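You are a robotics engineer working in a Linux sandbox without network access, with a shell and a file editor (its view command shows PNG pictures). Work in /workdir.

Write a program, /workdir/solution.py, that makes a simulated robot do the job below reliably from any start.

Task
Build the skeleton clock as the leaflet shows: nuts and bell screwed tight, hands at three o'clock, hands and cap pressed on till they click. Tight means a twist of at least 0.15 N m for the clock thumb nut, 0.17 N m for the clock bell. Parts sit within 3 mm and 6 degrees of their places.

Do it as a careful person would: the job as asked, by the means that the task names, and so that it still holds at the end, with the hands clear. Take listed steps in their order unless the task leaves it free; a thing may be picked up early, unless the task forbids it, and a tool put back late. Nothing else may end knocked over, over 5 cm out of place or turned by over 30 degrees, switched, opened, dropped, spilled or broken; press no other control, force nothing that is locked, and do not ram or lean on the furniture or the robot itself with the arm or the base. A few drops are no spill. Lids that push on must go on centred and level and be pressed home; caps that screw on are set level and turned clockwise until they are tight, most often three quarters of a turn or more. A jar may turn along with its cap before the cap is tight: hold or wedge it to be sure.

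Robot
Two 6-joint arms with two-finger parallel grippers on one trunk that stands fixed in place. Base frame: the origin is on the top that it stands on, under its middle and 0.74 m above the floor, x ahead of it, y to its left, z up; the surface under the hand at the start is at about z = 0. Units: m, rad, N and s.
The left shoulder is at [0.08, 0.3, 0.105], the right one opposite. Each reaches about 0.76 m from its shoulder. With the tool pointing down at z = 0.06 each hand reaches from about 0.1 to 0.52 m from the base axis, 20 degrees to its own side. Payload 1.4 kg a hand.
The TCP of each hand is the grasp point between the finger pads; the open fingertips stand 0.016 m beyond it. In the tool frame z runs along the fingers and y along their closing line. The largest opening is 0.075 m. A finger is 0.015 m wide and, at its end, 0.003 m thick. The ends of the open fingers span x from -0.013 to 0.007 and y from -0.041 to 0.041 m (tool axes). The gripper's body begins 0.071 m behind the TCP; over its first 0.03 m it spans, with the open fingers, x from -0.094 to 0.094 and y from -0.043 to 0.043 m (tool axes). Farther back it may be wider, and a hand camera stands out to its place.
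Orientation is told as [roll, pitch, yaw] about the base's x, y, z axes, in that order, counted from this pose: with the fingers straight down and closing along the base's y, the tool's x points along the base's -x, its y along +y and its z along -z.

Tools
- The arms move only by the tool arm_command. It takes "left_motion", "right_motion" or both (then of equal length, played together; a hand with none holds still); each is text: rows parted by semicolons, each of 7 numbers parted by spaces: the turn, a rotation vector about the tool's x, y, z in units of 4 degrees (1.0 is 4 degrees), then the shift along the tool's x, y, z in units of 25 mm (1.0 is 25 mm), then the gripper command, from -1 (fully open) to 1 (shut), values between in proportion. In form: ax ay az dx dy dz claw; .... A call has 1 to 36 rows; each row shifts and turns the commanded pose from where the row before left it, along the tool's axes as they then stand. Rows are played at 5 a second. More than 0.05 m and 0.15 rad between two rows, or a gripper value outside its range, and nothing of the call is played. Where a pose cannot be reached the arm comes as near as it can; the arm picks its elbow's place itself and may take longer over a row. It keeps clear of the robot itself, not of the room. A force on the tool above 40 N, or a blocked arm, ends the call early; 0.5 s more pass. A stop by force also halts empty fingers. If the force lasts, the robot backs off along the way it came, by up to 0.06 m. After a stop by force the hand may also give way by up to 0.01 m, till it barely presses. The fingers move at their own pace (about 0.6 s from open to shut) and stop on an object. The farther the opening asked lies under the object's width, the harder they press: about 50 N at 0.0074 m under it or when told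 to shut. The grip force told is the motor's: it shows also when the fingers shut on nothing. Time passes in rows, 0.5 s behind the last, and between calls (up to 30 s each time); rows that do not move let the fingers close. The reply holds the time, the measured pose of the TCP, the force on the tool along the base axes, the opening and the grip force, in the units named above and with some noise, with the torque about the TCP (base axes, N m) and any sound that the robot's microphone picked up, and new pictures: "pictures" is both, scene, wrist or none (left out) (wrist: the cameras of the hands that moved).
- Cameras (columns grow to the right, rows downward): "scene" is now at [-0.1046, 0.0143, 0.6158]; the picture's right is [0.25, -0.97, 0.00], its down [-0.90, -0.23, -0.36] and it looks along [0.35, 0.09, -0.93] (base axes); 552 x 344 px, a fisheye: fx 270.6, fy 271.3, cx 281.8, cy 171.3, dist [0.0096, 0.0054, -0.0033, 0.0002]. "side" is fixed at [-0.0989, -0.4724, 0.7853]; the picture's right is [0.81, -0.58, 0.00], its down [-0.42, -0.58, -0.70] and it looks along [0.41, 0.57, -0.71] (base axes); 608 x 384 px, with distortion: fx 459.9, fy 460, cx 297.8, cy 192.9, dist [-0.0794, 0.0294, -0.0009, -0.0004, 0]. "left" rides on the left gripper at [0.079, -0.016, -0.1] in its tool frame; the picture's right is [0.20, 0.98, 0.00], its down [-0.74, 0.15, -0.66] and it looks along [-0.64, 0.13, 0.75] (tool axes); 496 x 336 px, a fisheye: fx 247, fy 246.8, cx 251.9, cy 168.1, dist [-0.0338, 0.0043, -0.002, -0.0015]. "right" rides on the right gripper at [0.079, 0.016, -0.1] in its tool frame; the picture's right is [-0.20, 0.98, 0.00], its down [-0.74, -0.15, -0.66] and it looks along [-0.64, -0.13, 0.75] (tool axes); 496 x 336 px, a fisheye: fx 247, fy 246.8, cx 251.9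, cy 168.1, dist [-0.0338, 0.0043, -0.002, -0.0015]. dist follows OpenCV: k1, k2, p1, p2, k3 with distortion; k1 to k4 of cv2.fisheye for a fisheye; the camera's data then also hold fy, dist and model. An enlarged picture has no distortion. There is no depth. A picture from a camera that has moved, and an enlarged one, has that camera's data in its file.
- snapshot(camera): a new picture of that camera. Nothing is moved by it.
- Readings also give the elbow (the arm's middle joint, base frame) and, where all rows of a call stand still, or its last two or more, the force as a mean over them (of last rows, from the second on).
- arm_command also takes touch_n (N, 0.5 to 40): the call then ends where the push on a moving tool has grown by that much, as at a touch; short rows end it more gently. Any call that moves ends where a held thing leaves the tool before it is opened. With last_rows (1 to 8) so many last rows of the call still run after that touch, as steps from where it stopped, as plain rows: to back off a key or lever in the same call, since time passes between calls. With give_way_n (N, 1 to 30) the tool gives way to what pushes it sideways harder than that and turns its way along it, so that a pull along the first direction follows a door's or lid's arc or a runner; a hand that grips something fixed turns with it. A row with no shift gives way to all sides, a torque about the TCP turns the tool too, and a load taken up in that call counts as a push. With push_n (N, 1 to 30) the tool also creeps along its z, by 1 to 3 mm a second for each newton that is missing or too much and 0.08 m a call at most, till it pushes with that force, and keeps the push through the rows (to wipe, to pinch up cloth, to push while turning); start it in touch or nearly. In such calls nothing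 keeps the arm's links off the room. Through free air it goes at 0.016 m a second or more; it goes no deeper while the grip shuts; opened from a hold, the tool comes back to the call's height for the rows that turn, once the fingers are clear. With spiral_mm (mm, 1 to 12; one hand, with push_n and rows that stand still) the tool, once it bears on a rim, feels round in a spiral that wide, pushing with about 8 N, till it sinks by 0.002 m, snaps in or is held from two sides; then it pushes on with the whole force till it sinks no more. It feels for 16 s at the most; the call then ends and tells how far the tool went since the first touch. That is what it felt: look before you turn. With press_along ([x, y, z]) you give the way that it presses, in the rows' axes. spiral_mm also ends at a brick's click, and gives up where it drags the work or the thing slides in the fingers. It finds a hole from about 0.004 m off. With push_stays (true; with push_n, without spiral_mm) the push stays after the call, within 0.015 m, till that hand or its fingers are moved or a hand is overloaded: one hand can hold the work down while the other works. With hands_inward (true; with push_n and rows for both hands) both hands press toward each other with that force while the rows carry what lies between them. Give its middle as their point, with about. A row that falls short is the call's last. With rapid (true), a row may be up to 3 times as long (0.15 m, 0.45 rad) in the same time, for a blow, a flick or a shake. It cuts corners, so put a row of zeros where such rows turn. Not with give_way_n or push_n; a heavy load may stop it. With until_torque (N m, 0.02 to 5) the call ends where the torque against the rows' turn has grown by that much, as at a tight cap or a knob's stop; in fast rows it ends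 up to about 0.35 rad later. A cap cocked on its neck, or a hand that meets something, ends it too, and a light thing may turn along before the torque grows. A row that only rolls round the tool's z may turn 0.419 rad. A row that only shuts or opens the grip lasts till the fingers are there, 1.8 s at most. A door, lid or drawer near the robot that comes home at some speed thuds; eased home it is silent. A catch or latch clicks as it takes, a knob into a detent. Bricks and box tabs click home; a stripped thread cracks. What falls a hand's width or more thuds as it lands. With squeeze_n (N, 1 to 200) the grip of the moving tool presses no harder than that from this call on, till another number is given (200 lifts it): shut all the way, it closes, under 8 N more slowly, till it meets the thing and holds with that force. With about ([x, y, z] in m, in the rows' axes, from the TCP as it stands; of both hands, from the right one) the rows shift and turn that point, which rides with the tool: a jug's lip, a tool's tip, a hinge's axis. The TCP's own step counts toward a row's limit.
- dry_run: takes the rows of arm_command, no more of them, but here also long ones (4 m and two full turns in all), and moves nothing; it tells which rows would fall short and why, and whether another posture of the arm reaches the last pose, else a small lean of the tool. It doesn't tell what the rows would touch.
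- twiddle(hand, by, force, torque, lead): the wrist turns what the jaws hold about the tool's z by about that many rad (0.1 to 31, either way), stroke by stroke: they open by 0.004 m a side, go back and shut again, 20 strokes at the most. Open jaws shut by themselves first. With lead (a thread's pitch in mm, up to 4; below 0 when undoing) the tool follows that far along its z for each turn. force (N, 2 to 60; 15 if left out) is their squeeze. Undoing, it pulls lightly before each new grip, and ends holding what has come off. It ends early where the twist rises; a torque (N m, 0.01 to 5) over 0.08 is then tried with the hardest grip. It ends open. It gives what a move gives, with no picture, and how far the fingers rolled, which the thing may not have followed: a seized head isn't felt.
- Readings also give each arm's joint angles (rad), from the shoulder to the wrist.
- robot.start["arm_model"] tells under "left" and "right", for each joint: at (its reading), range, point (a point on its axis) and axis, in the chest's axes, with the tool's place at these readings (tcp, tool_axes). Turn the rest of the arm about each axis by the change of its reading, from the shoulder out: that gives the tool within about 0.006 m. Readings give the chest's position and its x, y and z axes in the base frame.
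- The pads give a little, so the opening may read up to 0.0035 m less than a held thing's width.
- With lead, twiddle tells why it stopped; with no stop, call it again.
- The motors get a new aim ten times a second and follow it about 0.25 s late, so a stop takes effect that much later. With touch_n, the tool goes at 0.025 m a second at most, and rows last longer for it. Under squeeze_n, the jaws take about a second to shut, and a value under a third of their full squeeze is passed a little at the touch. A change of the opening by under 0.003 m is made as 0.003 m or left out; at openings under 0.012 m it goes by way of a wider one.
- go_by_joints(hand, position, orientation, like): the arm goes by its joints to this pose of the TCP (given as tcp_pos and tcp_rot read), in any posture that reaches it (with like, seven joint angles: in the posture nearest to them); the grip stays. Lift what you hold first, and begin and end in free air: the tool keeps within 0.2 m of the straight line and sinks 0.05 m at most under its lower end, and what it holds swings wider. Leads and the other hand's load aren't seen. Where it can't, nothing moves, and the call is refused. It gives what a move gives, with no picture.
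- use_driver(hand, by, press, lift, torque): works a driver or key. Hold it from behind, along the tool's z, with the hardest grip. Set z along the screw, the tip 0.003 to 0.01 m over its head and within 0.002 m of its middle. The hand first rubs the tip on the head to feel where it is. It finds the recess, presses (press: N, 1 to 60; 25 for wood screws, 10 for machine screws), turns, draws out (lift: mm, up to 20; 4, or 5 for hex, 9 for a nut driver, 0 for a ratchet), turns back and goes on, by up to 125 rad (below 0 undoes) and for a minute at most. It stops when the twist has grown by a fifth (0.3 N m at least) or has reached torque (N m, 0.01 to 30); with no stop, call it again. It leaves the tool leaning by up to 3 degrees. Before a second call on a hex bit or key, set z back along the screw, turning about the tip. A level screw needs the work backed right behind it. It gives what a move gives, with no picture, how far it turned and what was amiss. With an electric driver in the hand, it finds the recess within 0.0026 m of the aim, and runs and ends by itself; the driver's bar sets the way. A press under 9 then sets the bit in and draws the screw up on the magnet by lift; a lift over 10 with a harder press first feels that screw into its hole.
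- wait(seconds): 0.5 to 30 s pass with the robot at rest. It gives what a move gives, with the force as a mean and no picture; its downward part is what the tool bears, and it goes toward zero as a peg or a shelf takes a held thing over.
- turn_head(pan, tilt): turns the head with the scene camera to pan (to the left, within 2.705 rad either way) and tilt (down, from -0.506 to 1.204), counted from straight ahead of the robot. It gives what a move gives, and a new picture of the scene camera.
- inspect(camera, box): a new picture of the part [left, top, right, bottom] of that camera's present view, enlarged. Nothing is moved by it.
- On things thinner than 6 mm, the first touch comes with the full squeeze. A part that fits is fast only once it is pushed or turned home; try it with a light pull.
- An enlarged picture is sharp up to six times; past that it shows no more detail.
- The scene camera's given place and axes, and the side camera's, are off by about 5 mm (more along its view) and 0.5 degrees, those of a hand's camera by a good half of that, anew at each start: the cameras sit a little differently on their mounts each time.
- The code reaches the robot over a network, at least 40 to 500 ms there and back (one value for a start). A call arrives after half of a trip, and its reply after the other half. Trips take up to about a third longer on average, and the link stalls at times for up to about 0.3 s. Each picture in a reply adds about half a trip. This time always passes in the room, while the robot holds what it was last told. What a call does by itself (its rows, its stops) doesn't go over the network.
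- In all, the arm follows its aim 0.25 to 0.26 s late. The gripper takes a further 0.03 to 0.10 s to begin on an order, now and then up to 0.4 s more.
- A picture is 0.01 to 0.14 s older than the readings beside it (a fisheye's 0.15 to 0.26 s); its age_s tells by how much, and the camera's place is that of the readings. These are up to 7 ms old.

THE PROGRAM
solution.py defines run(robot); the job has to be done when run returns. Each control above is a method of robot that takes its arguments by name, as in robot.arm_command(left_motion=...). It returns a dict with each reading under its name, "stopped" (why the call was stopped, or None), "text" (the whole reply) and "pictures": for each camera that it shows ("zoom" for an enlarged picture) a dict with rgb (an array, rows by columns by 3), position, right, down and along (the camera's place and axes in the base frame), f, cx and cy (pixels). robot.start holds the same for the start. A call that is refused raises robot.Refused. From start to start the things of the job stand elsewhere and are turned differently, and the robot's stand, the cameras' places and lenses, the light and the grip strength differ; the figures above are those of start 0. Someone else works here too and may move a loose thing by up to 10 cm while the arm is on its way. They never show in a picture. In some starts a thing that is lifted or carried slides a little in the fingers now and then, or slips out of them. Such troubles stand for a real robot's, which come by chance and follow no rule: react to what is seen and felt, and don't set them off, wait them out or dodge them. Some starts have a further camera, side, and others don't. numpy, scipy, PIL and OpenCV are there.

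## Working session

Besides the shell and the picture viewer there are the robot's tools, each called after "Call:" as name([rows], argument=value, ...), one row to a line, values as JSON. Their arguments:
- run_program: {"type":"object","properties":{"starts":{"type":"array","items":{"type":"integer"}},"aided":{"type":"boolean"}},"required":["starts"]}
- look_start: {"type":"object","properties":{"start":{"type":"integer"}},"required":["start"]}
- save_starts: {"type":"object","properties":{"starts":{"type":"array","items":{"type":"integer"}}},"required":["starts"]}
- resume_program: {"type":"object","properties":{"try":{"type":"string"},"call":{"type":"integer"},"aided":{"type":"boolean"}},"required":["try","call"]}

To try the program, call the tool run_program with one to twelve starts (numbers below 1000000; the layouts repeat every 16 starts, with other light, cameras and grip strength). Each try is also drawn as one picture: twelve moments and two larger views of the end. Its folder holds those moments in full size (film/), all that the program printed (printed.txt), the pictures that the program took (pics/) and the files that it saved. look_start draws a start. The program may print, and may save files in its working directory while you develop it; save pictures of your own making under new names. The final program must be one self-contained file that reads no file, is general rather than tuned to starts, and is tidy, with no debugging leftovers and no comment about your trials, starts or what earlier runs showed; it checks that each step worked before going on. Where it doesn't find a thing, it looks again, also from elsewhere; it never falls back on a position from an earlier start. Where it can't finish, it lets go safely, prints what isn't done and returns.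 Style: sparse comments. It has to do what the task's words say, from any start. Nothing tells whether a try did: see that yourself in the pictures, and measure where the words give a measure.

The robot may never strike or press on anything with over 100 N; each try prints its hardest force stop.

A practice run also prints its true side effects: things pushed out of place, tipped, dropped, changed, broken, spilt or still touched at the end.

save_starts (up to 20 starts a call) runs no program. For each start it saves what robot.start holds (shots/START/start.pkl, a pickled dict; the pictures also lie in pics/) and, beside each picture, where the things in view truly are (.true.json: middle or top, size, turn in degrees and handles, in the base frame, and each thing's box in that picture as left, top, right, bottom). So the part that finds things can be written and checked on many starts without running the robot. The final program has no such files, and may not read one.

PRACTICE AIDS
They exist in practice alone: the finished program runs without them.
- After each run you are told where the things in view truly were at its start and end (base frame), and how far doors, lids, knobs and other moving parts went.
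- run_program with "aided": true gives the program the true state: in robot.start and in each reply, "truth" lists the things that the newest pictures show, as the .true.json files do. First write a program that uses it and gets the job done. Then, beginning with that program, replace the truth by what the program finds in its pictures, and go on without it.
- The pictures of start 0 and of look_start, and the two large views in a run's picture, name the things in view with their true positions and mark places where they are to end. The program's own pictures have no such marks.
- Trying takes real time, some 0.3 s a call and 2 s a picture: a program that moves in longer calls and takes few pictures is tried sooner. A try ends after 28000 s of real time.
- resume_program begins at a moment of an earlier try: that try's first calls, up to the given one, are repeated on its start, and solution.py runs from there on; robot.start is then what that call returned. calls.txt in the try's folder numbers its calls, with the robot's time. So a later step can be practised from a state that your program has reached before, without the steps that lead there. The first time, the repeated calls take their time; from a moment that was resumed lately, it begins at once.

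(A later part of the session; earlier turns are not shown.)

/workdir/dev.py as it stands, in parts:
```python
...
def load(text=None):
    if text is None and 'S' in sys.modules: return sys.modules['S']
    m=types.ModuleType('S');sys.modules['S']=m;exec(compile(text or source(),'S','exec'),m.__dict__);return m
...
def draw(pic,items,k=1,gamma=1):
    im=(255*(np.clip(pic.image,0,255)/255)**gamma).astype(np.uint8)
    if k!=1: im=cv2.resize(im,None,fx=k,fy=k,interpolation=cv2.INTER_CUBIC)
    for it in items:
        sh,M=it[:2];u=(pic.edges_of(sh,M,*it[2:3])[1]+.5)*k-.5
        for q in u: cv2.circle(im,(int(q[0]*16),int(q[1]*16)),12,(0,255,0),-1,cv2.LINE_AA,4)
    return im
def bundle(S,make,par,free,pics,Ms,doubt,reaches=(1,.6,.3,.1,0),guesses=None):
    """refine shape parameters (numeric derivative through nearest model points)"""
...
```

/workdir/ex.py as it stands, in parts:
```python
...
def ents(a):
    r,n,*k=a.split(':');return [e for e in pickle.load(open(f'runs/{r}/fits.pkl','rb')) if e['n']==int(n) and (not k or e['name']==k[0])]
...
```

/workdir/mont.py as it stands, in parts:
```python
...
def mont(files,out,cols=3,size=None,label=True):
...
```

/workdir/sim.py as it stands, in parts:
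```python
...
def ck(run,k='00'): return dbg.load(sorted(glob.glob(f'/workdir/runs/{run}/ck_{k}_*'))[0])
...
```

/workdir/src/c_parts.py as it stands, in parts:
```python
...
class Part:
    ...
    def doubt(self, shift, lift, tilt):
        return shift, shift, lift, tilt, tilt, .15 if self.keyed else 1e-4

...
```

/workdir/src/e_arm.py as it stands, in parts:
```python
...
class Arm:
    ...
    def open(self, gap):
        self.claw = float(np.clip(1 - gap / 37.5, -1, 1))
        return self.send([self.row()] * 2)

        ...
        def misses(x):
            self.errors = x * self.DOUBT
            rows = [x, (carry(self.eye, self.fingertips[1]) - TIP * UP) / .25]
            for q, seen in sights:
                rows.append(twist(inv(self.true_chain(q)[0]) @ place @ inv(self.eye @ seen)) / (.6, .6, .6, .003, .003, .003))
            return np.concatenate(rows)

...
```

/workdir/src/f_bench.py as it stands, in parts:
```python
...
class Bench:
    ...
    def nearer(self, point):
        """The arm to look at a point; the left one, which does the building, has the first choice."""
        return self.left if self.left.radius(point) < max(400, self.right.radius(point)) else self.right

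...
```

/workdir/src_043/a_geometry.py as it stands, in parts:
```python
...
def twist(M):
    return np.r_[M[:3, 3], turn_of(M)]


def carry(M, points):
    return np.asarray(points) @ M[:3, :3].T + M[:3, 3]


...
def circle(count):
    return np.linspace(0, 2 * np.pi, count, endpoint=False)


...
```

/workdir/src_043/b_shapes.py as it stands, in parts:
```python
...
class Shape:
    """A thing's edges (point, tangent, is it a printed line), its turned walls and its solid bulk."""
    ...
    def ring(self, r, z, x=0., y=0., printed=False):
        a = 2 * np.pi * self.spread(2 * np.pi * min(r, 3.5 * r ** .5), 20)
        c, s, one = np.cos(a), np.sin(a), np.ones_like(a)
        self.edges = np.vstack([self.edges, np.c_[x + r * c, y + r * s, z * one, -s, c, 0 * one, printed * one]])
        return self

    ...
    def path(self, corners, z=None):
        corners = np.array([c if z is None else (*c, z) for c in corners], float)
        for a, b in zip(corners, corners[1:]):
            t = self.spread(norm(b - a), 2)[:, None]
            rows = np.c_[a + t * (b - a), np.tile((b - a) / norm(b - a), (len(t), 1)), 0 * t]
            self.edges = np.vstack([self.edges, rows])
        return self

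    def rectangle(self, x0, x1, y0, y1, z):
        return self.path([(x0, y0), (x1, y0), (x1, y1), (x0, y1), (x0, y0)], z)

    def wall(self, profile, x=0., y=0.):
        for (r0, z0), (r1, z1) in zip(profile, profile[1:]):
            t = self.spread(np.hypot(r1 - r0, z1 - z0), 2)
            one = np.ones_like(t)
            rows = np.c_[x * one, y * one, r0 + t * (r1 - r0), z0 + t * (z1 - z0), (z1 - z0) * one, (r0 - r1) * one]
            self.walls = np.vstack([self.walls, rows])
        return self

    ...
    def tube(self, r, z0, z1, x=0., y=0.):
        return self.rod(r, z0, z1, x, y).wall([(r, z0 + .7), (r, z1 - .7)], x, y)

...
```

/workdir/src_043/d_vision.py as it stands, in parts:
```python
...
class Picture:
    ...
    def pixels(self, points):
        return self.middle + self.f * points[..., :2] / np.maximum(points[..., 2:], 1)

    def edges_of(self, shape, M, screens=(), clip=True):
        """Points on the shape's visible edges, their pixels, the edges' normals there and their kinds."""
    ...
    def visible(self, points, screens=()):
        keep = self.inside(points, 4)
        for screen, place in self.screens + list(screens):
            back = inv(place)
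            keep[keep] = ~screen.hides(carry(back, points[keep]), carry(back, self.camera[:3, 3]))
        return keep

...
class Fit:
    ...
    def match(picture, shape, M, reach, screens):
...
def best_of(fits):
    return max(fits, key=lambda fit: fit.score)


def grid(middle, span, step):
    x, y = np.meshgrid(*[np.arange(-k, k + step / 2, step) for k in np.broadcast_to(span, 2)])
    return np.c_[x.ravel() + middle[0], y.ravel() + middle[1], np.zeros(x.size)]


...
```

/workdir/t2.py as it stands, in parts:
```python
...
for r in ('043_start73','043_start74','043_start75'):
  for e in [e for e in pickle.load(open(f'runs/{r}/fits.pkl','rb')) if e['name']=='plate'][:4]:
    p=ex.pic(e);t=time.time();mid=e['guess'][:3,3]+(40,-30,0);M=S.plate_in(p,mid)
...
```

View /workdir/v/a.png

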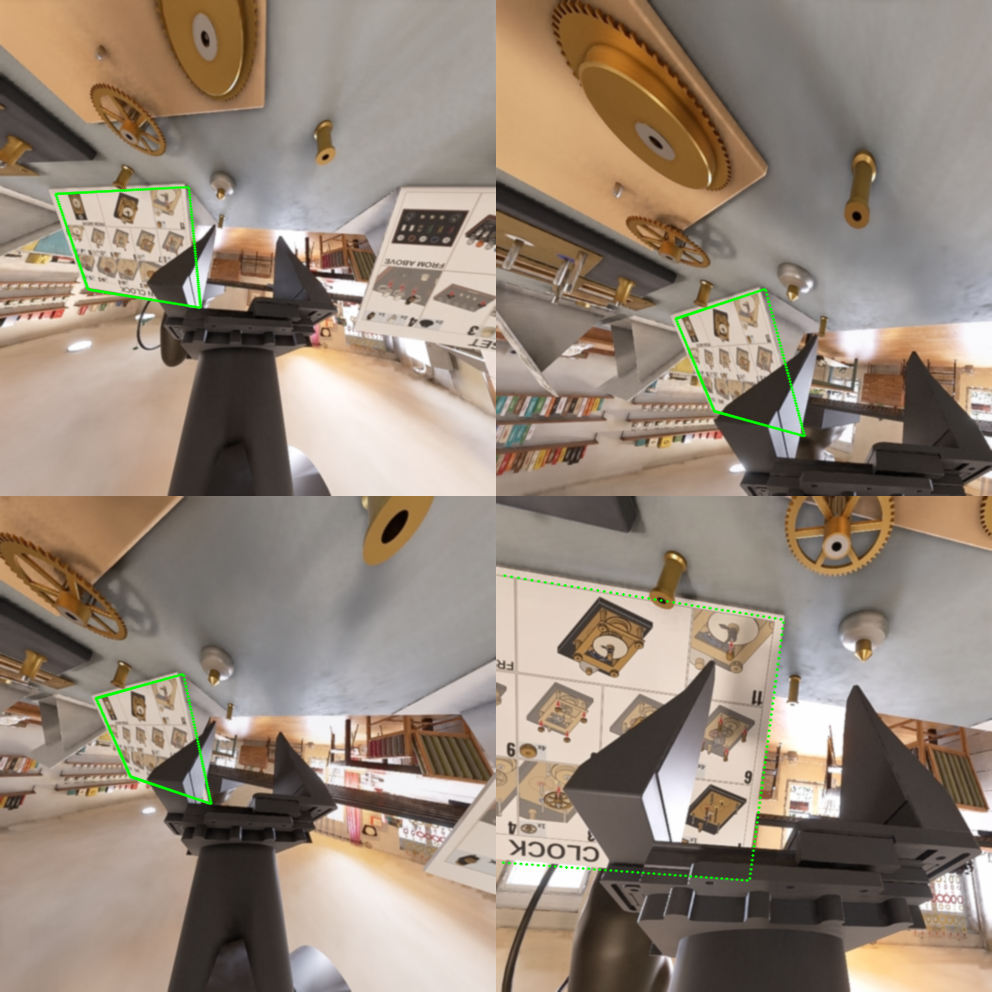

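```bash
cd /workdir; ls -d runs/04[234]*; cat > a2.py <<'E'
import sim,ex,dev,pickle,mont,numpy as np,cv2,dbg,sys
S=sim.S
ims=[]
for run in '044_start76','044_start77','044_start79':
    b=sim.ck(run)
    L=pickle.load(open(f'runs/{run}/fits.pkl','rb'))
    ps=[ex.pic(e) for e in L if e['name']=='tile' and b.nearer(e['spot']) is b.left]
    ps=sorted(ps,key=lambda p:-p.visible(S.carry(b.leaflet,S.SHEET[S.SHEET[:,2]<60])).sum())[:4]
    for p in ps[:2]:
        # rectified view of the sheet plane
        Y,Sx=np.meshgrid(np.arange(235,-235,-.5),np.arange(110,-20,-.5))
        P=np.dstack([Sx*.4885,Y,Sx*.8726]);P=S.carry(S.inv(p.camera)@b.leaflet,P)
        im=cv2.remap(p.image,p.pixels(P).astype(np.float32),None,cv2.INTER_LINEAR).astype(np.uint8)
        cv2.rectangle(im,(42,-5),(898,220),(0,255,0),1)
        ims.append(im)
cv2.imwrite('v/a.png',np.vstack([np.hstack(ims[i:i+2]) for i in (0,2,4)])[...,::-1])
E
python a2.py
```

```text
runs/042_start64
runs/042_start65
runs/042_start66
runs/042_start67
runs/042_start68
runs/042_start69
runs/042_start70
runs/042_start71
runs/043_start72
runs/043_start73
runs/043_start74
runs/043_start75
runs/044_start76
runs/044_start77
runs/044_start78
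runs/044_start79
```

View /workdir/v/a.png

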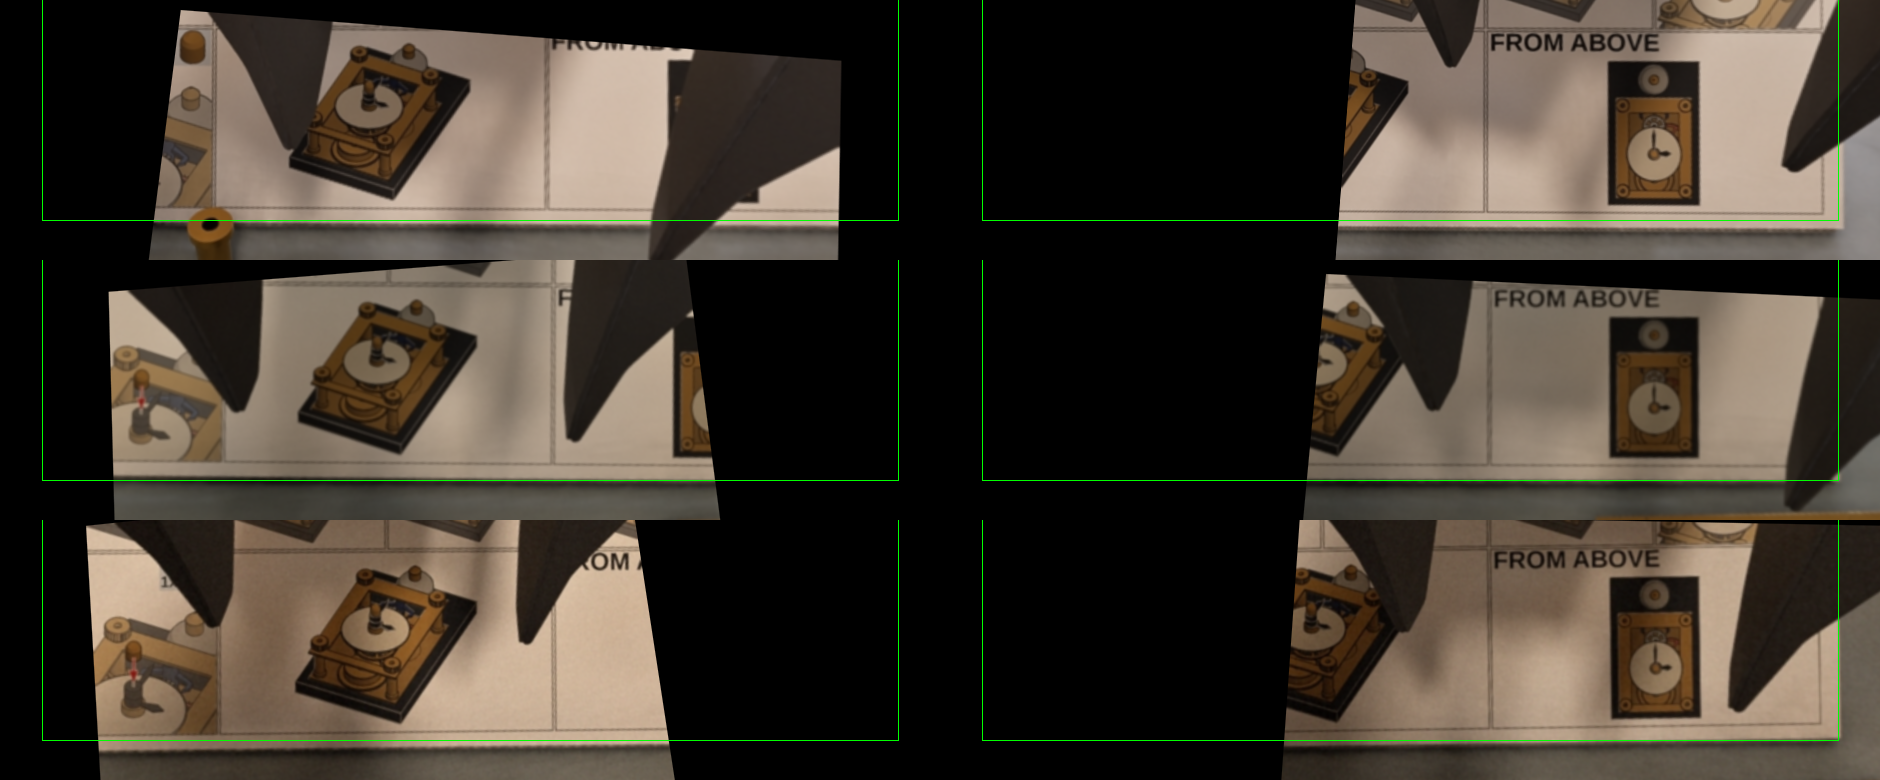

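```bash
cd /workdir; cat > a2.py <<'E'
import sim,ex,dev,pickle,mont,numpy as np,cv2,dbg,sys,glob
S=sim.S
def shape(w,inset=8.5):
    s=S.Shape(4.)
    for k,pr in (0,0),(inset,1):
        n=len(s.edges);lo,hi=k+1,305-k
        s.path([(.4885*a,y,.8726*a) for a,y in((hi,k-w),(lo,k-w),(lo,w-k),(hi,w-k))]);s.edges[n:,6]=pr
    return s
def one(run):
    b=sim.ck(run)
    L=pickle.load(open(f'runs/{run}/fits.pkl','rb'))
    ps=[ex.pic(e) for e in L if e['name']=='tile' and b.nearer(e['spot']) is b.left]
    ps=[p for p in ps if len(p.edges_of(shape(212),b.leaflet)[0])>30]
    out=[]
    for w in 208,210,212,214,216:
        f=S.best_of(S.Fit(shape(w),b.leaflet,ps,(12,12,1,.005,.03,.04),4,start=b.leaflet@S.at(*s)) for s in S.grid((0,0),8,8))
        out.append(f)
    f=S.best_of(out)
    return '%s %d '%(run,len(ps))+' '.join('%.2f'%f.score for f in out)+' '+str(S.twist(S.inv(b.leaflet)@f.pose)*[1,1,1,57,57,57])+' rel '+str((S.twist(S.inv(b.base)@f.pose)*[1,1,1,57,57,57])[[0,1,5]])
from multiprocessing import Pool
for l in Pool(2).map(one,[d[5:] for d in sorted(glob.glob('runs/04[234]_*'))]): print(l)
E
export OMP_NUM_THREADS=1 OPENBLAS_NUM_THREADS=1; python a2.py
```

```text
042_start64 0 0.00 0.00 0.00 0.00 0.00 [-8. -8.  0.  0.  0.  0.] rel [248.65 -18.24   0.5 ]
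042_start65 0 0.00 0.00 0.00 0.00 0.00 [-8. -8.  0.  0.  0.  0.] rel [225.74 -32.93  -0.21]
042_start66 0 0.00 0.00 0.00 0.00 0.00 [-8. -8.  0.  0.  0.  0.] rel [236.1   -9.08   0.79]
042_start67 0 0.00 0.00 0.00 0.00 0.00 [-8. -8.  0.  0.  0.  0.] rel [221.4  -84.14   1.91]
042_start68 0 0.00 0.00 0.00 0.00 0.00 [-8. -8.  0.  0.  0.  0.] rel [ 220.17 -118.52   -1.56]
042_start69 0 0.00 0.00 0.00 0.00 0.00 [-8. -8.  0.  0.  0.  0.] rel [199.88 -44.59  -0.3 ]
042_start70 0 0.00 0.00 0.00 0.00 0.00 [-8. -8.  0.  0.  0.  0.] rel [232.12  51.19  -0.3 ]
042_start71 0 0.00 0.00 0.00 0.00 0.00 [-8. -8.  0.  0.  0.  0.] rel [227.44 -40.5   -0.43]
043_start72 8 0.35 0.35 0.34 0.32 0.34 [-12.4    1.13   0.61   0.15  -0.37  -1.9 ] rel [235.49  -2.72   0.66]
043_start73 8 0.46 0.49 0.47 0.44 0.48 [-11.6    0.89   0.15   0.04  -2.46  -1.07] rel [224.39   4.46   1.77]
043_start74 9 0.35 0.36 0.36 0.33 0.34 [-6.3  -3.57  1.17 -0.09 -0.17  1.91] rel [232.93 -16.97   1.49]
043_start75 10 0.38 0.37 0.36 0.35 0.36 [-4.94 -6.72 -0.08  0.23  0.72  0.9 ] rel [219.38  28.19  -0.15]
044_start76 8 0.32 0.33 0.34 0.30 0.33 [-5.4   1.02  0.04  0.18  0.76 -0.1 ] rel [238.24 -16.65   2.77]
044_start77 12 0.35 0.36 0.36 0.34 0.34 [-2.11  0.22  1.19  0.01 -2.13 -0.27] rel [226.87 -15.99  -1.59]
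044_start78 8 0.42 0.42 0.43 0.41 0.42 [-0.08 -7.85  0.44  0.27 -2.51  0.08] rel [231.21 -21.71  -0.68]
044_start79 9 0.39 0.39 0.39 0.38 0.39 [-4.48 -0.93  0.54  0.04 -1.18  1.09] rel [216.02 -34.77  -2.13]
```

```bash
cd /workdir; sed -n '/checkpoint 14/,$p' runs/044_start78/out.txt | awk '!(/examine/ && c[$1]++)' | cut -c1-170 | head -60
```

```text
== checkpoint 14 1195 t=2234 cpu=229
plan bell [570. 358.  22.] 0.79 tilt 1 merit 0.71
pick left bell [570. 358.  22.] tilt 1 waist 0 lean 0.32 merit 0.96
   1198_locate bell 0.00/377 [-0.1 -0.0 -0.0 -0.7 0.1 -0.0] tilt0
   1204_examine bell 0.62/0 [1.3 2.2 0.5 0.4 -0.4 -89.9] tilt1
Trying again: the bell is not where it was.
plan bell [670. 339.  22.] 0.62 tilt 1 merit 0.0
   bare [115.   5.   0.] 870 0.0
pick left bell [670. 339.  22.] tilt 1 waist 0 lean 0.70 merit 0.93
   1211_locate bell 0.65/370 [2.7 -1.4 -1.0 -0.2 -0.4 0.0] tilt0
   1215_locate bell 0.66/369 [-3.1 -0.9 0.0 0.1 0.1 0.0] tilt0
   1225 blocked tip [661.6 338.1 30.1] lag [0.0 -0.0 0.0] F [11.6 1.3 0.1] M [0.02 0.04 -0.01] gap 29.3 stopped in row 3 (left hand): the force 
Trying again: something is in the way by the bell.
plan bell [667. 339.  21.] 0.62 tilt 0 merit 0.0
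   bare [115.   5.   0.] 870 0.0
pick left bell [667. 339.  21.] tilt 0 waist 0 lean 0.85 merit 0.98
   1233_locate bell 0.64/371 [3.2 0.4 -0.6 0.1 -0.1 0.0] tilt0
   1237_locate bell 0.63/369 [1.0 -0.2 0.6 0.0 -0.1 0.0] tilt0
   1255_locate bell 0.59/386 [-0.5 -0.4 1.7 0.1 0.1 0.0] tilt0
   1257 shut tip [672.2 333.7 34.8] lag [5.1 -1.2 1.5] F [0.9 0.7 -0.1] M [-0.04 -0.01 -0.07] gap 15.4 
   1259_hold bell 0.65/336 [0.1 0.2 -0.5 0.1 -0.0 0.0] tilt0
put [115.   5.   0.] tilt 0 lean 0.86 merit 0.83
   1262_hold bell 0.63/337 [0.2 -1.1 -0.1 -0.1 0.2 0.0] tilt1
   1265 set down tip [113.5 -4.7 32.7] lag [11.7 -4.4 -2.1] F [3.2 -4.6 3.4] M [0.06 0.00 -0.07] gap 15.4 
   1269_locate bell 0.66/369 [-1.3 -1.2 0.5 -1.3 -0.1 -0.0] tilt0
plan bell [116.   1.  20.] 1.0 tilt 0 merit 0.88
pick left bell [116.   1.  20.] tilt 0 waist 0 lean 0.18 merit 0.97
   1273_locate bell 0.77/355 [0.6 2.0 0.9 0.1 0.0 -0.0] tilt0
   1277_locate bell 0.74/378 [0.4 0.2 0.8 0.1 -0.0 -0.0] tilt0
   1283_locate bell 0.67/329 [-0.6 -0.0 -0.4 0.0 -0.1 -0.0] tilt0
   1285 shut tip [117.5 -2.7 23.8] lag [-1.3 -2.2 -0.6] F [-0.2 -4.9 1.9] M [0.15 -0.07 0.08] gap 15.1 
   1287_hold bell 0.67/296 [0.4 -0.2 0.6 0.2 -0.2 0.0] tilt1
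   EVENT 1289 thud stopped in row 7 (left hand): the held thing left the tool; the commanded pose i [238. -26. 148.]
   STOP (75, 130, None) -1.7 q [1.05 0.32 1.34 1.23 1.62 0.36] elbow 57.0 tip [248. -16. 128.] goal [0.56 0.56 1.11 1.22 1.56 0.01] least 33 [[0.1119, 0.2099, 0.355]]
Trying again: stopped in row 7 (left hand): the held thing left the tool; the commanded pose is now the measured one.
   1316_examine bell 0.46/0 [1.0 1.8 0.1 1.0 -0.7 0.0] tilt125
   1334_examine bell 0.13/0 [-0.7 1.4 -1.8 1.7 1.3 0.0] tilt126
Searching for the bell.
   no go: there is no clear way
   no go: there is no clear way
   1408_examine bell 0.21/0 [-1.3 -0.4 1.0 2.0 0.5 -0.0] tilt155
   1414_examine bell 0.25/0 [0.1 -3.8 0.3 1.5 0.6 -0.0] tilt47
Searching for the bell.
   no go: there is no clear way
   1437_examine bell 0.45/0 [2.0 3.2 -1.6 1.2 -1.2 -0.0] tilt125
Searching for the bell.
   no go: there is no clear way
   no go: there is no clear way
   no go: there is no clear way
   1515_examine bell 0.14/0 [-1.4 -0.8 1.9 2.0 2.3 0.0] tilt162
Searching for the bell.
Searching for the bell.
Searching for the bell.
Traceback (most recent call last):
  File "/workdir/xrun.py", line 6, in go
    try: fn(S,R,dbg.load('/workdir/runs/'+ck) if ck else S.Builder(R))
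         ~~^^^^^^^^^^^^^^^^^^^^^^^^^^^^^^^^^^^^^^^^^^^^^^^^^^^^^^^^^^^
  File "solution.py", line 9, in main
    if not b.fit(*S.steps()[i]): print('NOT FAST')
           ~~~~~^^^^^^^^^^^^^^^
```

View /workdir/runs/044_start78/film.png

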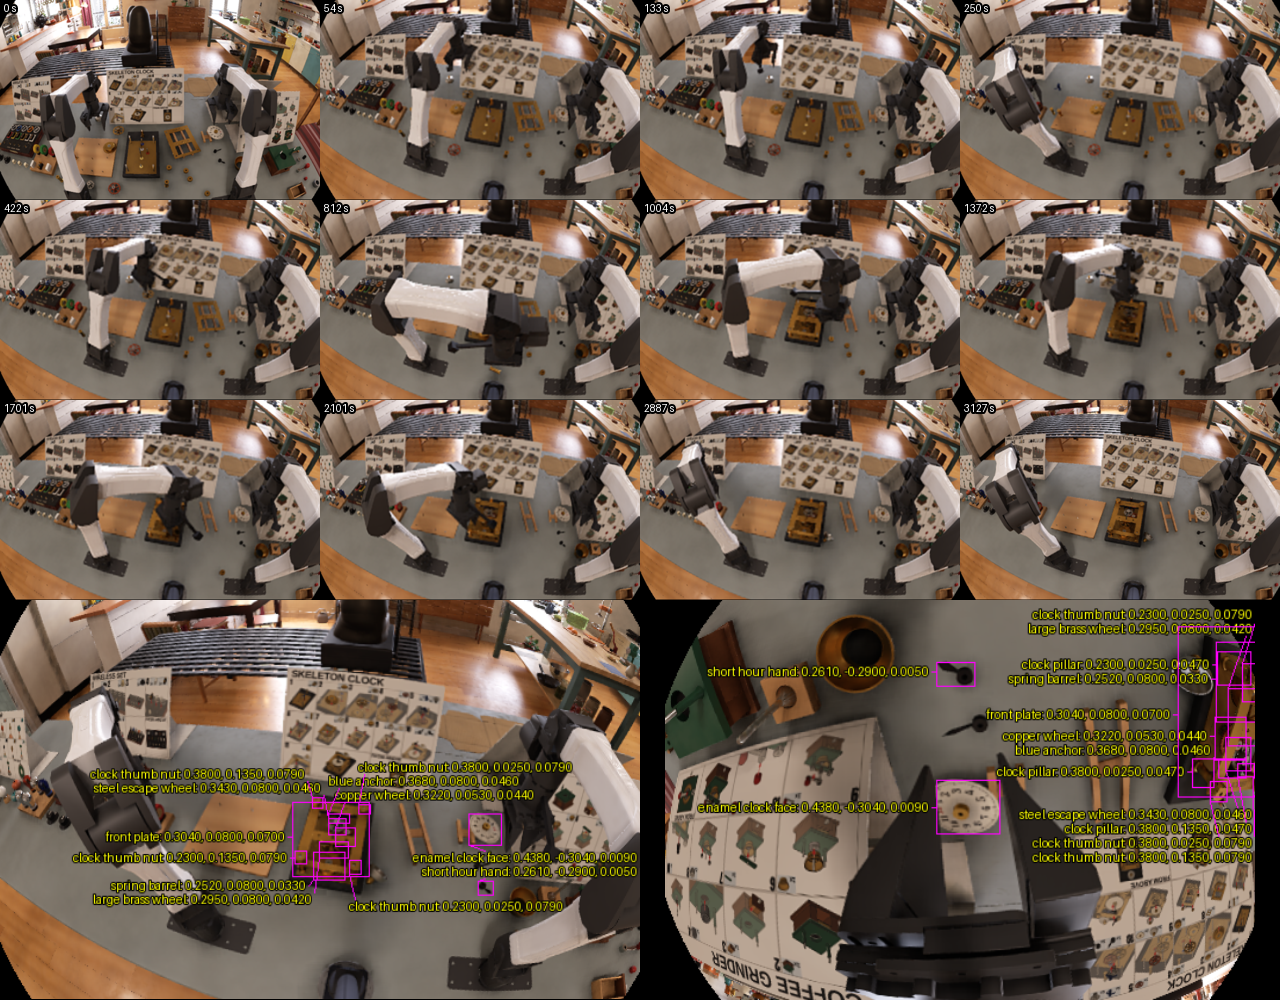

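```bash
cd /workdir; cat > a2.py <<'E'
import sim,ex,dev,pickle,mont,numpy as np,cv2,dbg
S=sim.S
ims=[];raw=[]
for e in ex.ents('044_start78:1316')+ex.ents('044_start78:1437')[:1]:
    p=ex.pic(e);ims+=[dev.draw(p,[(S.BELL.shape,e['pose'])],gamma=.75)];raw+=[dev.draw(p,[],gamma=.75)]
mont.mont(raw+ims,'v/a.png',4,440)
E
python a2.py
```

```text
(no output)
```

View /workdir/v/a.png

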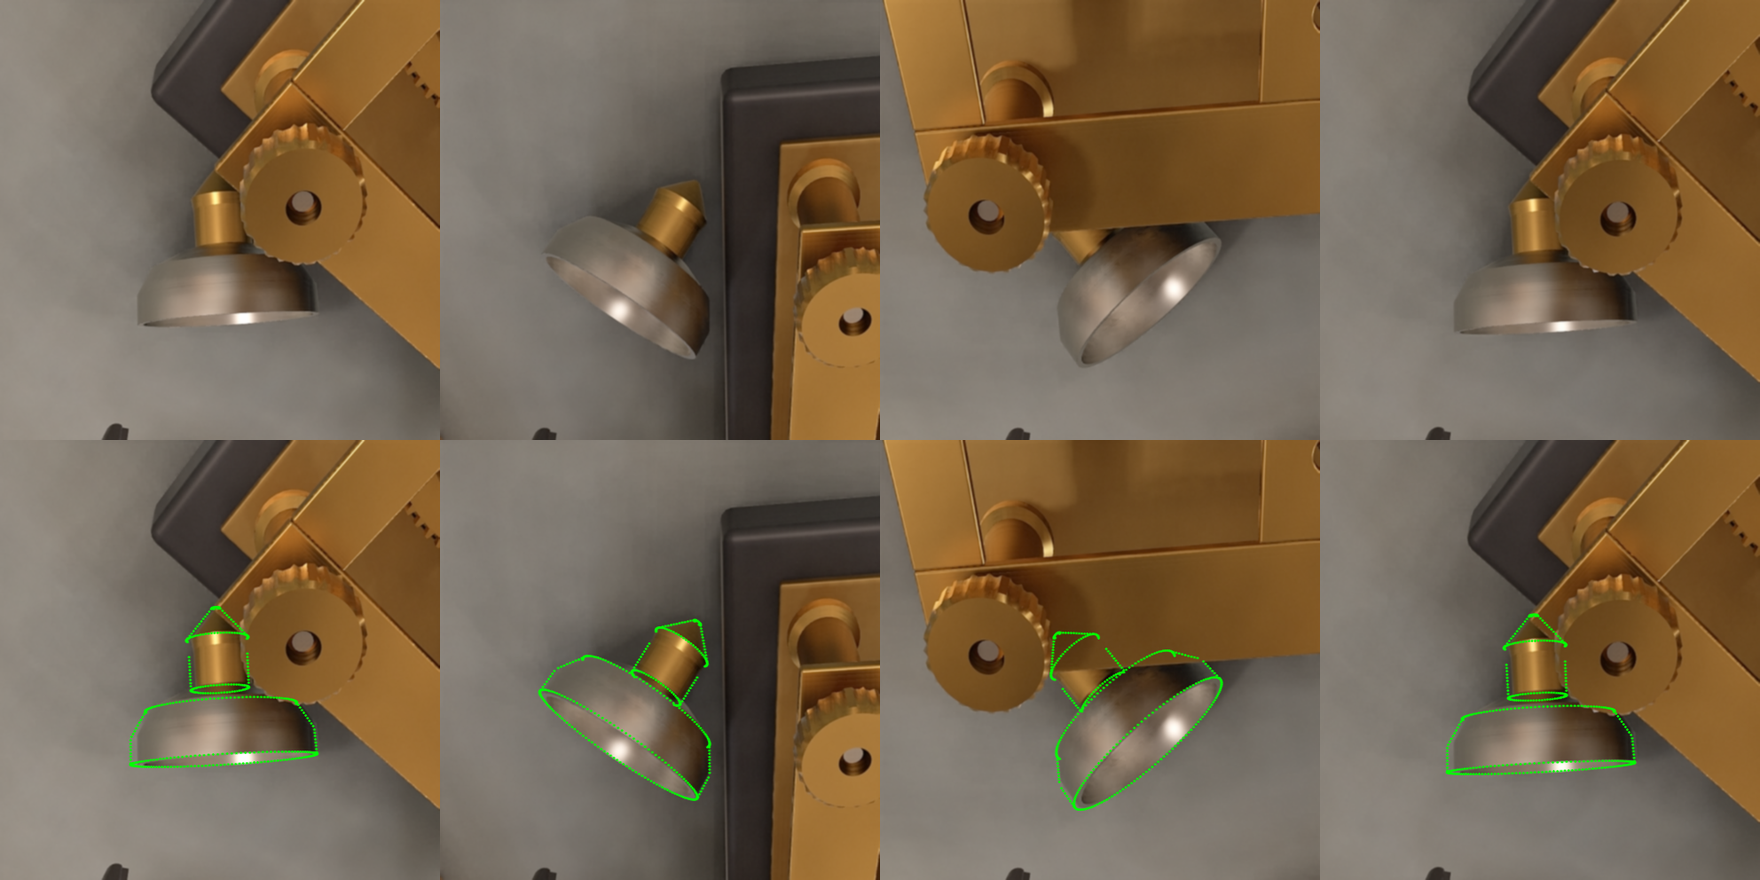

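```bash
cd /workdir; cat slips.py; python slips.py 041 043 044 2>&1 | cut -c1-420; grep -H "EVENT" runs/04[134]*/out.txt runs/038*/out.txt | grep -v " snap " | cut -c1-170
```

```text
import glob,re,sys,numpy as np
for d in sorted(sum((glob.glob(f'runs/{r}_start*') for r in sys.argv[1:]),[])):
    try: L=open(d+'/out.txt').read().split('\n')
    except FileNotFoundError: continue
    out=[]
    for l in L:
        if l.startswith('pick'): p=l.split();out.append(p[1][0].upper()+p[2][:3])
        m=re.search(r'_hold (\S+).* (\d\.\d+)/\d+ \[(.*)\]',l)
        if m and out:
            v=np.array(m[3].split(),float)
            if float(m[2])>.55 and (np.linalg.norm(v[3:5])>4 or np.linalg.norm(v[:3])>3): out[-1]+='~%.0f°/%.0f'%(np.linalg.norm(v[3:5]),v[2])
        if 'EVENT' in l and 'left the tool' in l and out: out[-1]+='!OUT'
    print(d[5:],' '.join(out[:46]))
041_start48 Lbar Lbra Lcop Lesc Lanc Lpil Lpil Lpil Lpil Lpil Lpil Lpil Lpil Lfro Lthu Lthu Lthu Lthu Lthu Lthu Lthu Lthu Lthu Lthu Lthu Rthu Lthu Lthu Lthu Lthu Lthu Lthu Lthu Lthu Lthu Rthu Lthu Lthu Lthu Rthu Lthu Rthu Lthu Lthu Lbel!OUT!OUT!OUT!OUT!OUT Rdia
041_start51 Lbar Lbra Lcop Lesc Lanc Lpil
041_start53 Lbar Lbar Lbra Lcop Lesc~12°/1 Lanc Lpil Lpil Lpil Lpil Lfro Lthu!OUT Lthu Lthu Lthu Lbel Lbel Lbel Rdia Ldia Rhou Lhou Lhou Lhou Lhou Lhou Lhou Lhou Lhou Lhou Rmin Lmin
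041_start57 Lbar Lbar Lbra Lcop Lesc Lanc Lpil Lpil Lpil Lpil
043_start72 Lbar Lbra Lcop Lesc Lanc Lpil Lpil Lpil Rpil Lpil Lpil Lpil Lpil Lpil Lpil Lpil Lpil Lpil Lpil Lpil Lpil Lpil Lpil Lpil Lpil Lpil Lpil Lpil Lpil Lpil Lpil Lpil Lpil Lpil Lpil Lpil Lpil Lpil Lpil Lpil Lpil Lpil Lpil Lpil Lpil Lpil
043_start73 Lbar!OUT Lbar Lbra Lcop~29°/5 Lcop~26°/4 Lcop~25°/4 Lcop~28°/4 Lcop!OUT Lcop Lcop Lesc Lanc Lpil Lpil Lpil Lpil Lpil Lfro~0°/-2
043_start74 Lbar Lbra Lbra Lcop Lesc Ranc Lanc Lpil Lpil Lpil Lpil Lfro Lfro Lthu Lthu Lthu Lthu Lbel Rdia Ldia Lhou Lmin Lcap Lcap Lcap Lcap Lcap Lcap Lcap Rcap Rcap Rcap Lcap
043_start75 Lbar Lbra Lcop Lcop!OUT Lcop~25°/3 Lcop!OUT Rcop Lcop Lesc Lanc Lpil Lpil Lpil Lpil Lpil Lfro Lfro Lthu Lthu Lthu Lthu Lthu Lbel Rdia!OUT Rdia Ldia Rhou Lhou Rmin Lmin Rcap Lcap
044_start76 Lbar Lbra Lcop Lesc Lanc Lpil Lpil Lpil~12°/-1 Lpil Lpil
044_start77 
044_start78 Lbar Lbra Lcop Lesc Lanc Lpil Lpil Lpil Lpil Lpil Lpil Lfro Lthu Lthu Lthu Rthu Lthu Rthu Lthu Lbel Lbel Lbel Lbel!OUT
044_start79 Lbar Lbra Lcop Lesc Lanc Lpil Lpil Lpil Lpil Lpil Lpil Lfro Lthu Lthu Lthu Lthu Lbel Rdia Ldia Lhou Lmin Lcap
runs/041_start48/out.txt:   EVENT 444 None stopped in row 4 (left hand): the force on the tool passed its limit at 40 N (th [588. 377.  83.]
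runs/041_start48/out.txt:   EVENT 446 None stopped in row 3 (left hand): the force on the tool passed its limit at 40 N (th [584. 375.  79.]
runs/041_start48/out.txt:   EVENT 448 None stopped in row 3 (left hand): the force on the tool passed its limit at 40 N (th [586. 376.  73.]
runs/041_start48/out.txt:   EVENT 1490 None stopped in row 16 (left hand): the held thing left the tool; the commanded pose  [438. 118.  89.]
runs/041_start48/out.txt:   EVENT 1556 None stopped in row 18 (left hand): the held thing left the tool; the commanded pose  [436. 115.  89.]
runs/041_start48/out.txt:   EVENT 1602 None stopped in row 17 (left hand): the held thing left the tool; the commanded pose  [437. 117.  89.]
runs/041_start48/out.txt:   EVENT 1677 None stopped in row 16 (left hand): the held thing left the tool; the commanded pose  [438. 118.  89.]
runs/041_start48/out.txt:   EVENT 1779 None stopped in row 15 (left hand): the held thing left the tool; the commanded pose  [439. 120.  90.]
runs/041_start48/out.txt:   EVENT 2117 pop  [295. 122. 143.]
runs/041_start53/out.txt:   EVENT 567 None stopped in row 15 (left hand): the held thing left the tool; the commanded pose  [398.  75.  96.]
runs/041_start53/out.txt:   EVENT 1265 None stopped in row 6 (left hand): the force on the tool passed its limit at 42 N (th [298. 142. 108.]
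runs/041_start53/out.txt:   EVENT 1394 None stopped in row 6 (left hand): the force on the tool passed its limit at 42 N (th [300. 142. 108.]
runs/041_start53/out.txt:   EVENT 1449 None stopped in row 6 (left hand): the force on the tool passed its limit at 42 N (th [300. 142. 108.]
runs/043_start73/out.txt:   EVENT 182 thud stopped in row 5 (left hand): the held thing left the tool; the commanded pose i [193. 473. 170.]
runs/043_start73/out.txt:   EVENT 364 None stopped in row 5 (left hand): the held thing left the tool; the commanded pose i [191.  74. 124.]
runs/043_start74/out.txt:   EVENT 1285 None stopped in row 12 (left hand): the force on the tool passed its limit at 40 N (t [412. 229.  87.]
runs/043_start74/out.txt:   EVENT 1299 None stopped in row 4 (left hand): the force on the tool passed its limit at 48 N (th [413. 232.  85.]
runs/043_start74/out.txt:   EVENT 1300 None stopped in row 4 (left hand): the force on the tool passed its limit at 60 N (th [413. 232.  85.]
runs/043_start74/out.txt:   EVENT 1318 None stopped in row 4 (left hand): the force on the tool passed its limit at 53 N (th [412. 234.  85.]
runs/043_start74/out.txt:   EVENT 1319 None stopped in row 4 (left hand): the force on the tool passed its limit at 58 N (th [412. 233.  86.]
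runs/043_start75/out.txt:   EVENT 265 None stopped in row 4 (left hand): the held thing left the tool; the commanded pose i [324. 378. 183.]
runs/043_start75/out.txt:   EVENT 312 None stopped in row 5 (left hand): the held thing left the tool; the commanded pose i [160.   6.  75.]
runs/043_start75/out.txt:   EVENT 1358 None stopped in row 5 (left hand): the force on the tool passed its limit at 48 N (th [409. 131.  87.]
runs/043_start75/out.txt:   EVENT 1359 None stopped in row 4 (left hand): the force on the tool passed its limit at 48 N (th [409. 130.  87.]
runs/043_start75/out.txt:   EVENT 1377 None stopped in row 5 (left hand): the force on the tool passed its limit at 50 N (th [412. 135.  86.]
runs/043_start75/out.txt:   EVENT 1378 None stopped in row 5 (left hand): the force on the tool passed its limit at 52 N (th [412. 135.  86.]
runs/043_start75/out.txt:   EVENT 1394 None stopped in row 11 (left hand): the force on the tool passed its limit at 40 N (t [412. 137.  88.]
runs/043_start75/out.txt:   EVENT 1415 None stopped in row 5 (right hand): the held thing left the tool; the commanded pose  [ 375. -155.  106.]
runs/044_start78/out.txt:   EVENT 1289 thud stopped in row 7 (left hand): the held thing left the tool; the commanded pose i [238. -26. 148.]
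runs/038_start42/out.txt:   EVENT 248 None stopped in row 5 (left hand): the held thing left the tool; the commanded pose i [ 30. 571. 180.]
```

```bash
cd /workdir; cat > a2.py <<'E'
import sim,ex,dev,pickle,mont,numpy as np,cv2,dbg
S=sim.S
ims=[]
es=[e for r in ('044_start78','044_start79','043_start74','043_start75') for e in pickle.load(open(f'runs/{r}/fits.pkl','rb')) if e['part']=='bell' and e['name'] in('locate','hold') and e['score']>.3]
print(len(es),np.percentile([e['score'] for e in es],[0,10,50,90]))
es=sorted(es,key=lambda e:e['score'])
for e in es[::len(es)//7][:7]+ex.ents('044_start78:1316')[1:2]:
    p=ex.pic(e);f=S.Fit(S.BELL.shape,e['pose'],[p],S.BELL.doubt(1,1,.02),1)
    m=S.Fit.match(p,S.BELL.shape,f.pose,0,());_,mi,cl,sk=S.Fit.misses(f.pose,*m);mk=cl*np.exp(-(mi/sk)**2)
    im=dev.draw(p,[],gamma=.75);px=p.pixels(S.carry(S.inv(p.camera)@f.pose,m[1]))
    for q,k in zip(px,mk): cv2.circle(im,tuple(q.round().astype(int)),1,(int(255*(1-k)),int(255*k),0),-1)
    cv2.putText(im,'%.2f'%f.score,(5,30),0,1,(255,255,0),2);ims.append(im)
mont.mont(ims,'v/a.png',4,440)
E
python a2.py
```

```text
75 [0.59 0.64 0.72 0.83]
```

View /workdir/v/a.png

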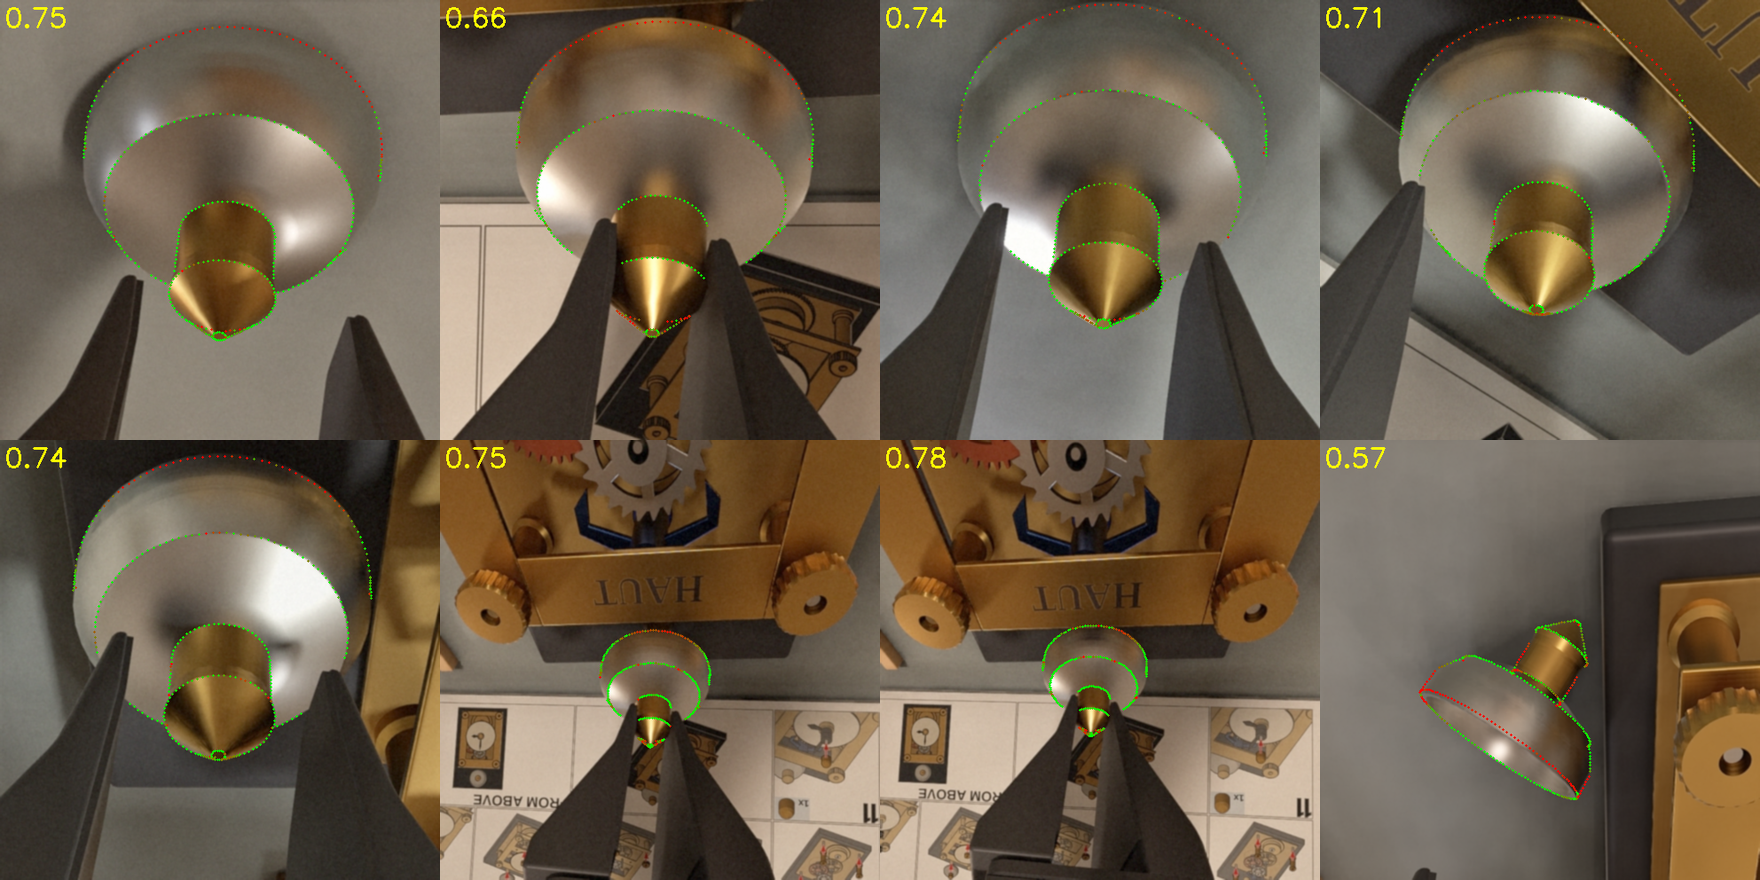

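```bash
cd /workdir; cat > a2.py <<'E'
import sim,ex,dev,pickle,mont,numpy as np,cv2,dbg
S=sim.S
ims=[]
es=[e for r in ('044_start78','044_start79','043_start74','043_start75') for e in pickle.load(open(f'runs/{r}/fits.pkl','rb')) if e['part']=='bell' and e['name'] in('locate','hold') and e['score']>.3 and e['f']>560]
b=sim.ck('044_start78','14')
tip=ex.ents('044_start78:1316')+ex.ents('044_start78:1437')
es=es[::4]+tip*2
ps=[ex.pic(e) for e in es]
for p in ps[-12:]: p.screens.append((b.clock,b.base))
def bell(q):
    s = S.Shape(.8).ring(q['R'], q['z0']).ring(q['ri'],q['z0']).wall([(q['R'], q['z0']), (q['R1'], q['z1']), (q['R2'], q['z2'])]).ring(q['R2'], q['z2']).rod(25.2, q['z0'], q['z1']).rod(20.7, q['z0'], q['z2'])
    s.ring(q['rk'], 19.1).tube(q['rk'], 19.1, 29).ring(q['rc'], q['zc']).rod(7.9, 29, q['zc']).rod(5, 32, 35)
    return s.wall([(q['rc'], q['zc']), (1, q['zt'])]).ring(1, q['zt']).rod(.9, 32, 40)
par=dict(R=26.2,z0=-.5,ri=24.5,R1=25.7,z1=7,R2=21.1,z2=14.1,rk=8.05,rc=8.5,zc=32.2,zt=40.2)
Ms=[S.Fit(bell(par),e['pose'],[p],(3,3,3,.05,.05,1e-4),2).pose for e,p in zip(es,ps)]
par,Ms=dev.bundle(S,bell,par,[k for k in par if k not in('z1',)],ps,Ms,[4,4,4,.05,.05,1e-4],(1,.6,.3,.1,0))
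for p,M in list(zip(ps,Ms))[:8:2]+list(zip(ps,Ms))[-6:-2]:
    m=S.Fit.match(p,bell(par),M,0,());_,mi,cl,sk=S.Fit.misses(M,*m);mk=cl*np.exp(-(mi/sk)**2)
    im=dev.draw(p,[],gamma=.75);px=p.pixels(S.carry(S.inv(p.camera)@M,m[1]))
    for q,k in zip(px,mk): cv2.circle(im,tuple(q.round().astype(int)),1,(int(255*(1-k)),int(255*k),0),-1)
    cv2.putText(im,'%.2f'%mk.mean(),(5,30),0,1,(255,255,0),2);ims.append(im)
mont.mont(ims,'v/a.png',4,440)
E
export OMP_NUM_THREADS=1 OPENBLAS_NUM_THREADS=1; python a2.py
```

```text
{'R': (25.91, 0.07), 'z0': (-0.87, 0.05), 'ri': (24.32, 0.07), 'R1': (25.49, 0.06), 'R2': (20.93, 0.06), 'z2': (14.13, 0.02), 'rk': (7.97, 0.02), 'rc': (8.47, 0.02), 'zc': (32.09, 0.04), 'zt': (40.17, 0.06)} [0.77 0.75 0.84 0.87 0.82 0.87 0.78 0.8  0.86 0.77 0.83 0.9  0.88 0.8  0.75 0.72 0.59 0.74 0.73 0.69 0.75 0.72 0.59 0.74 0.73 0.69]
```

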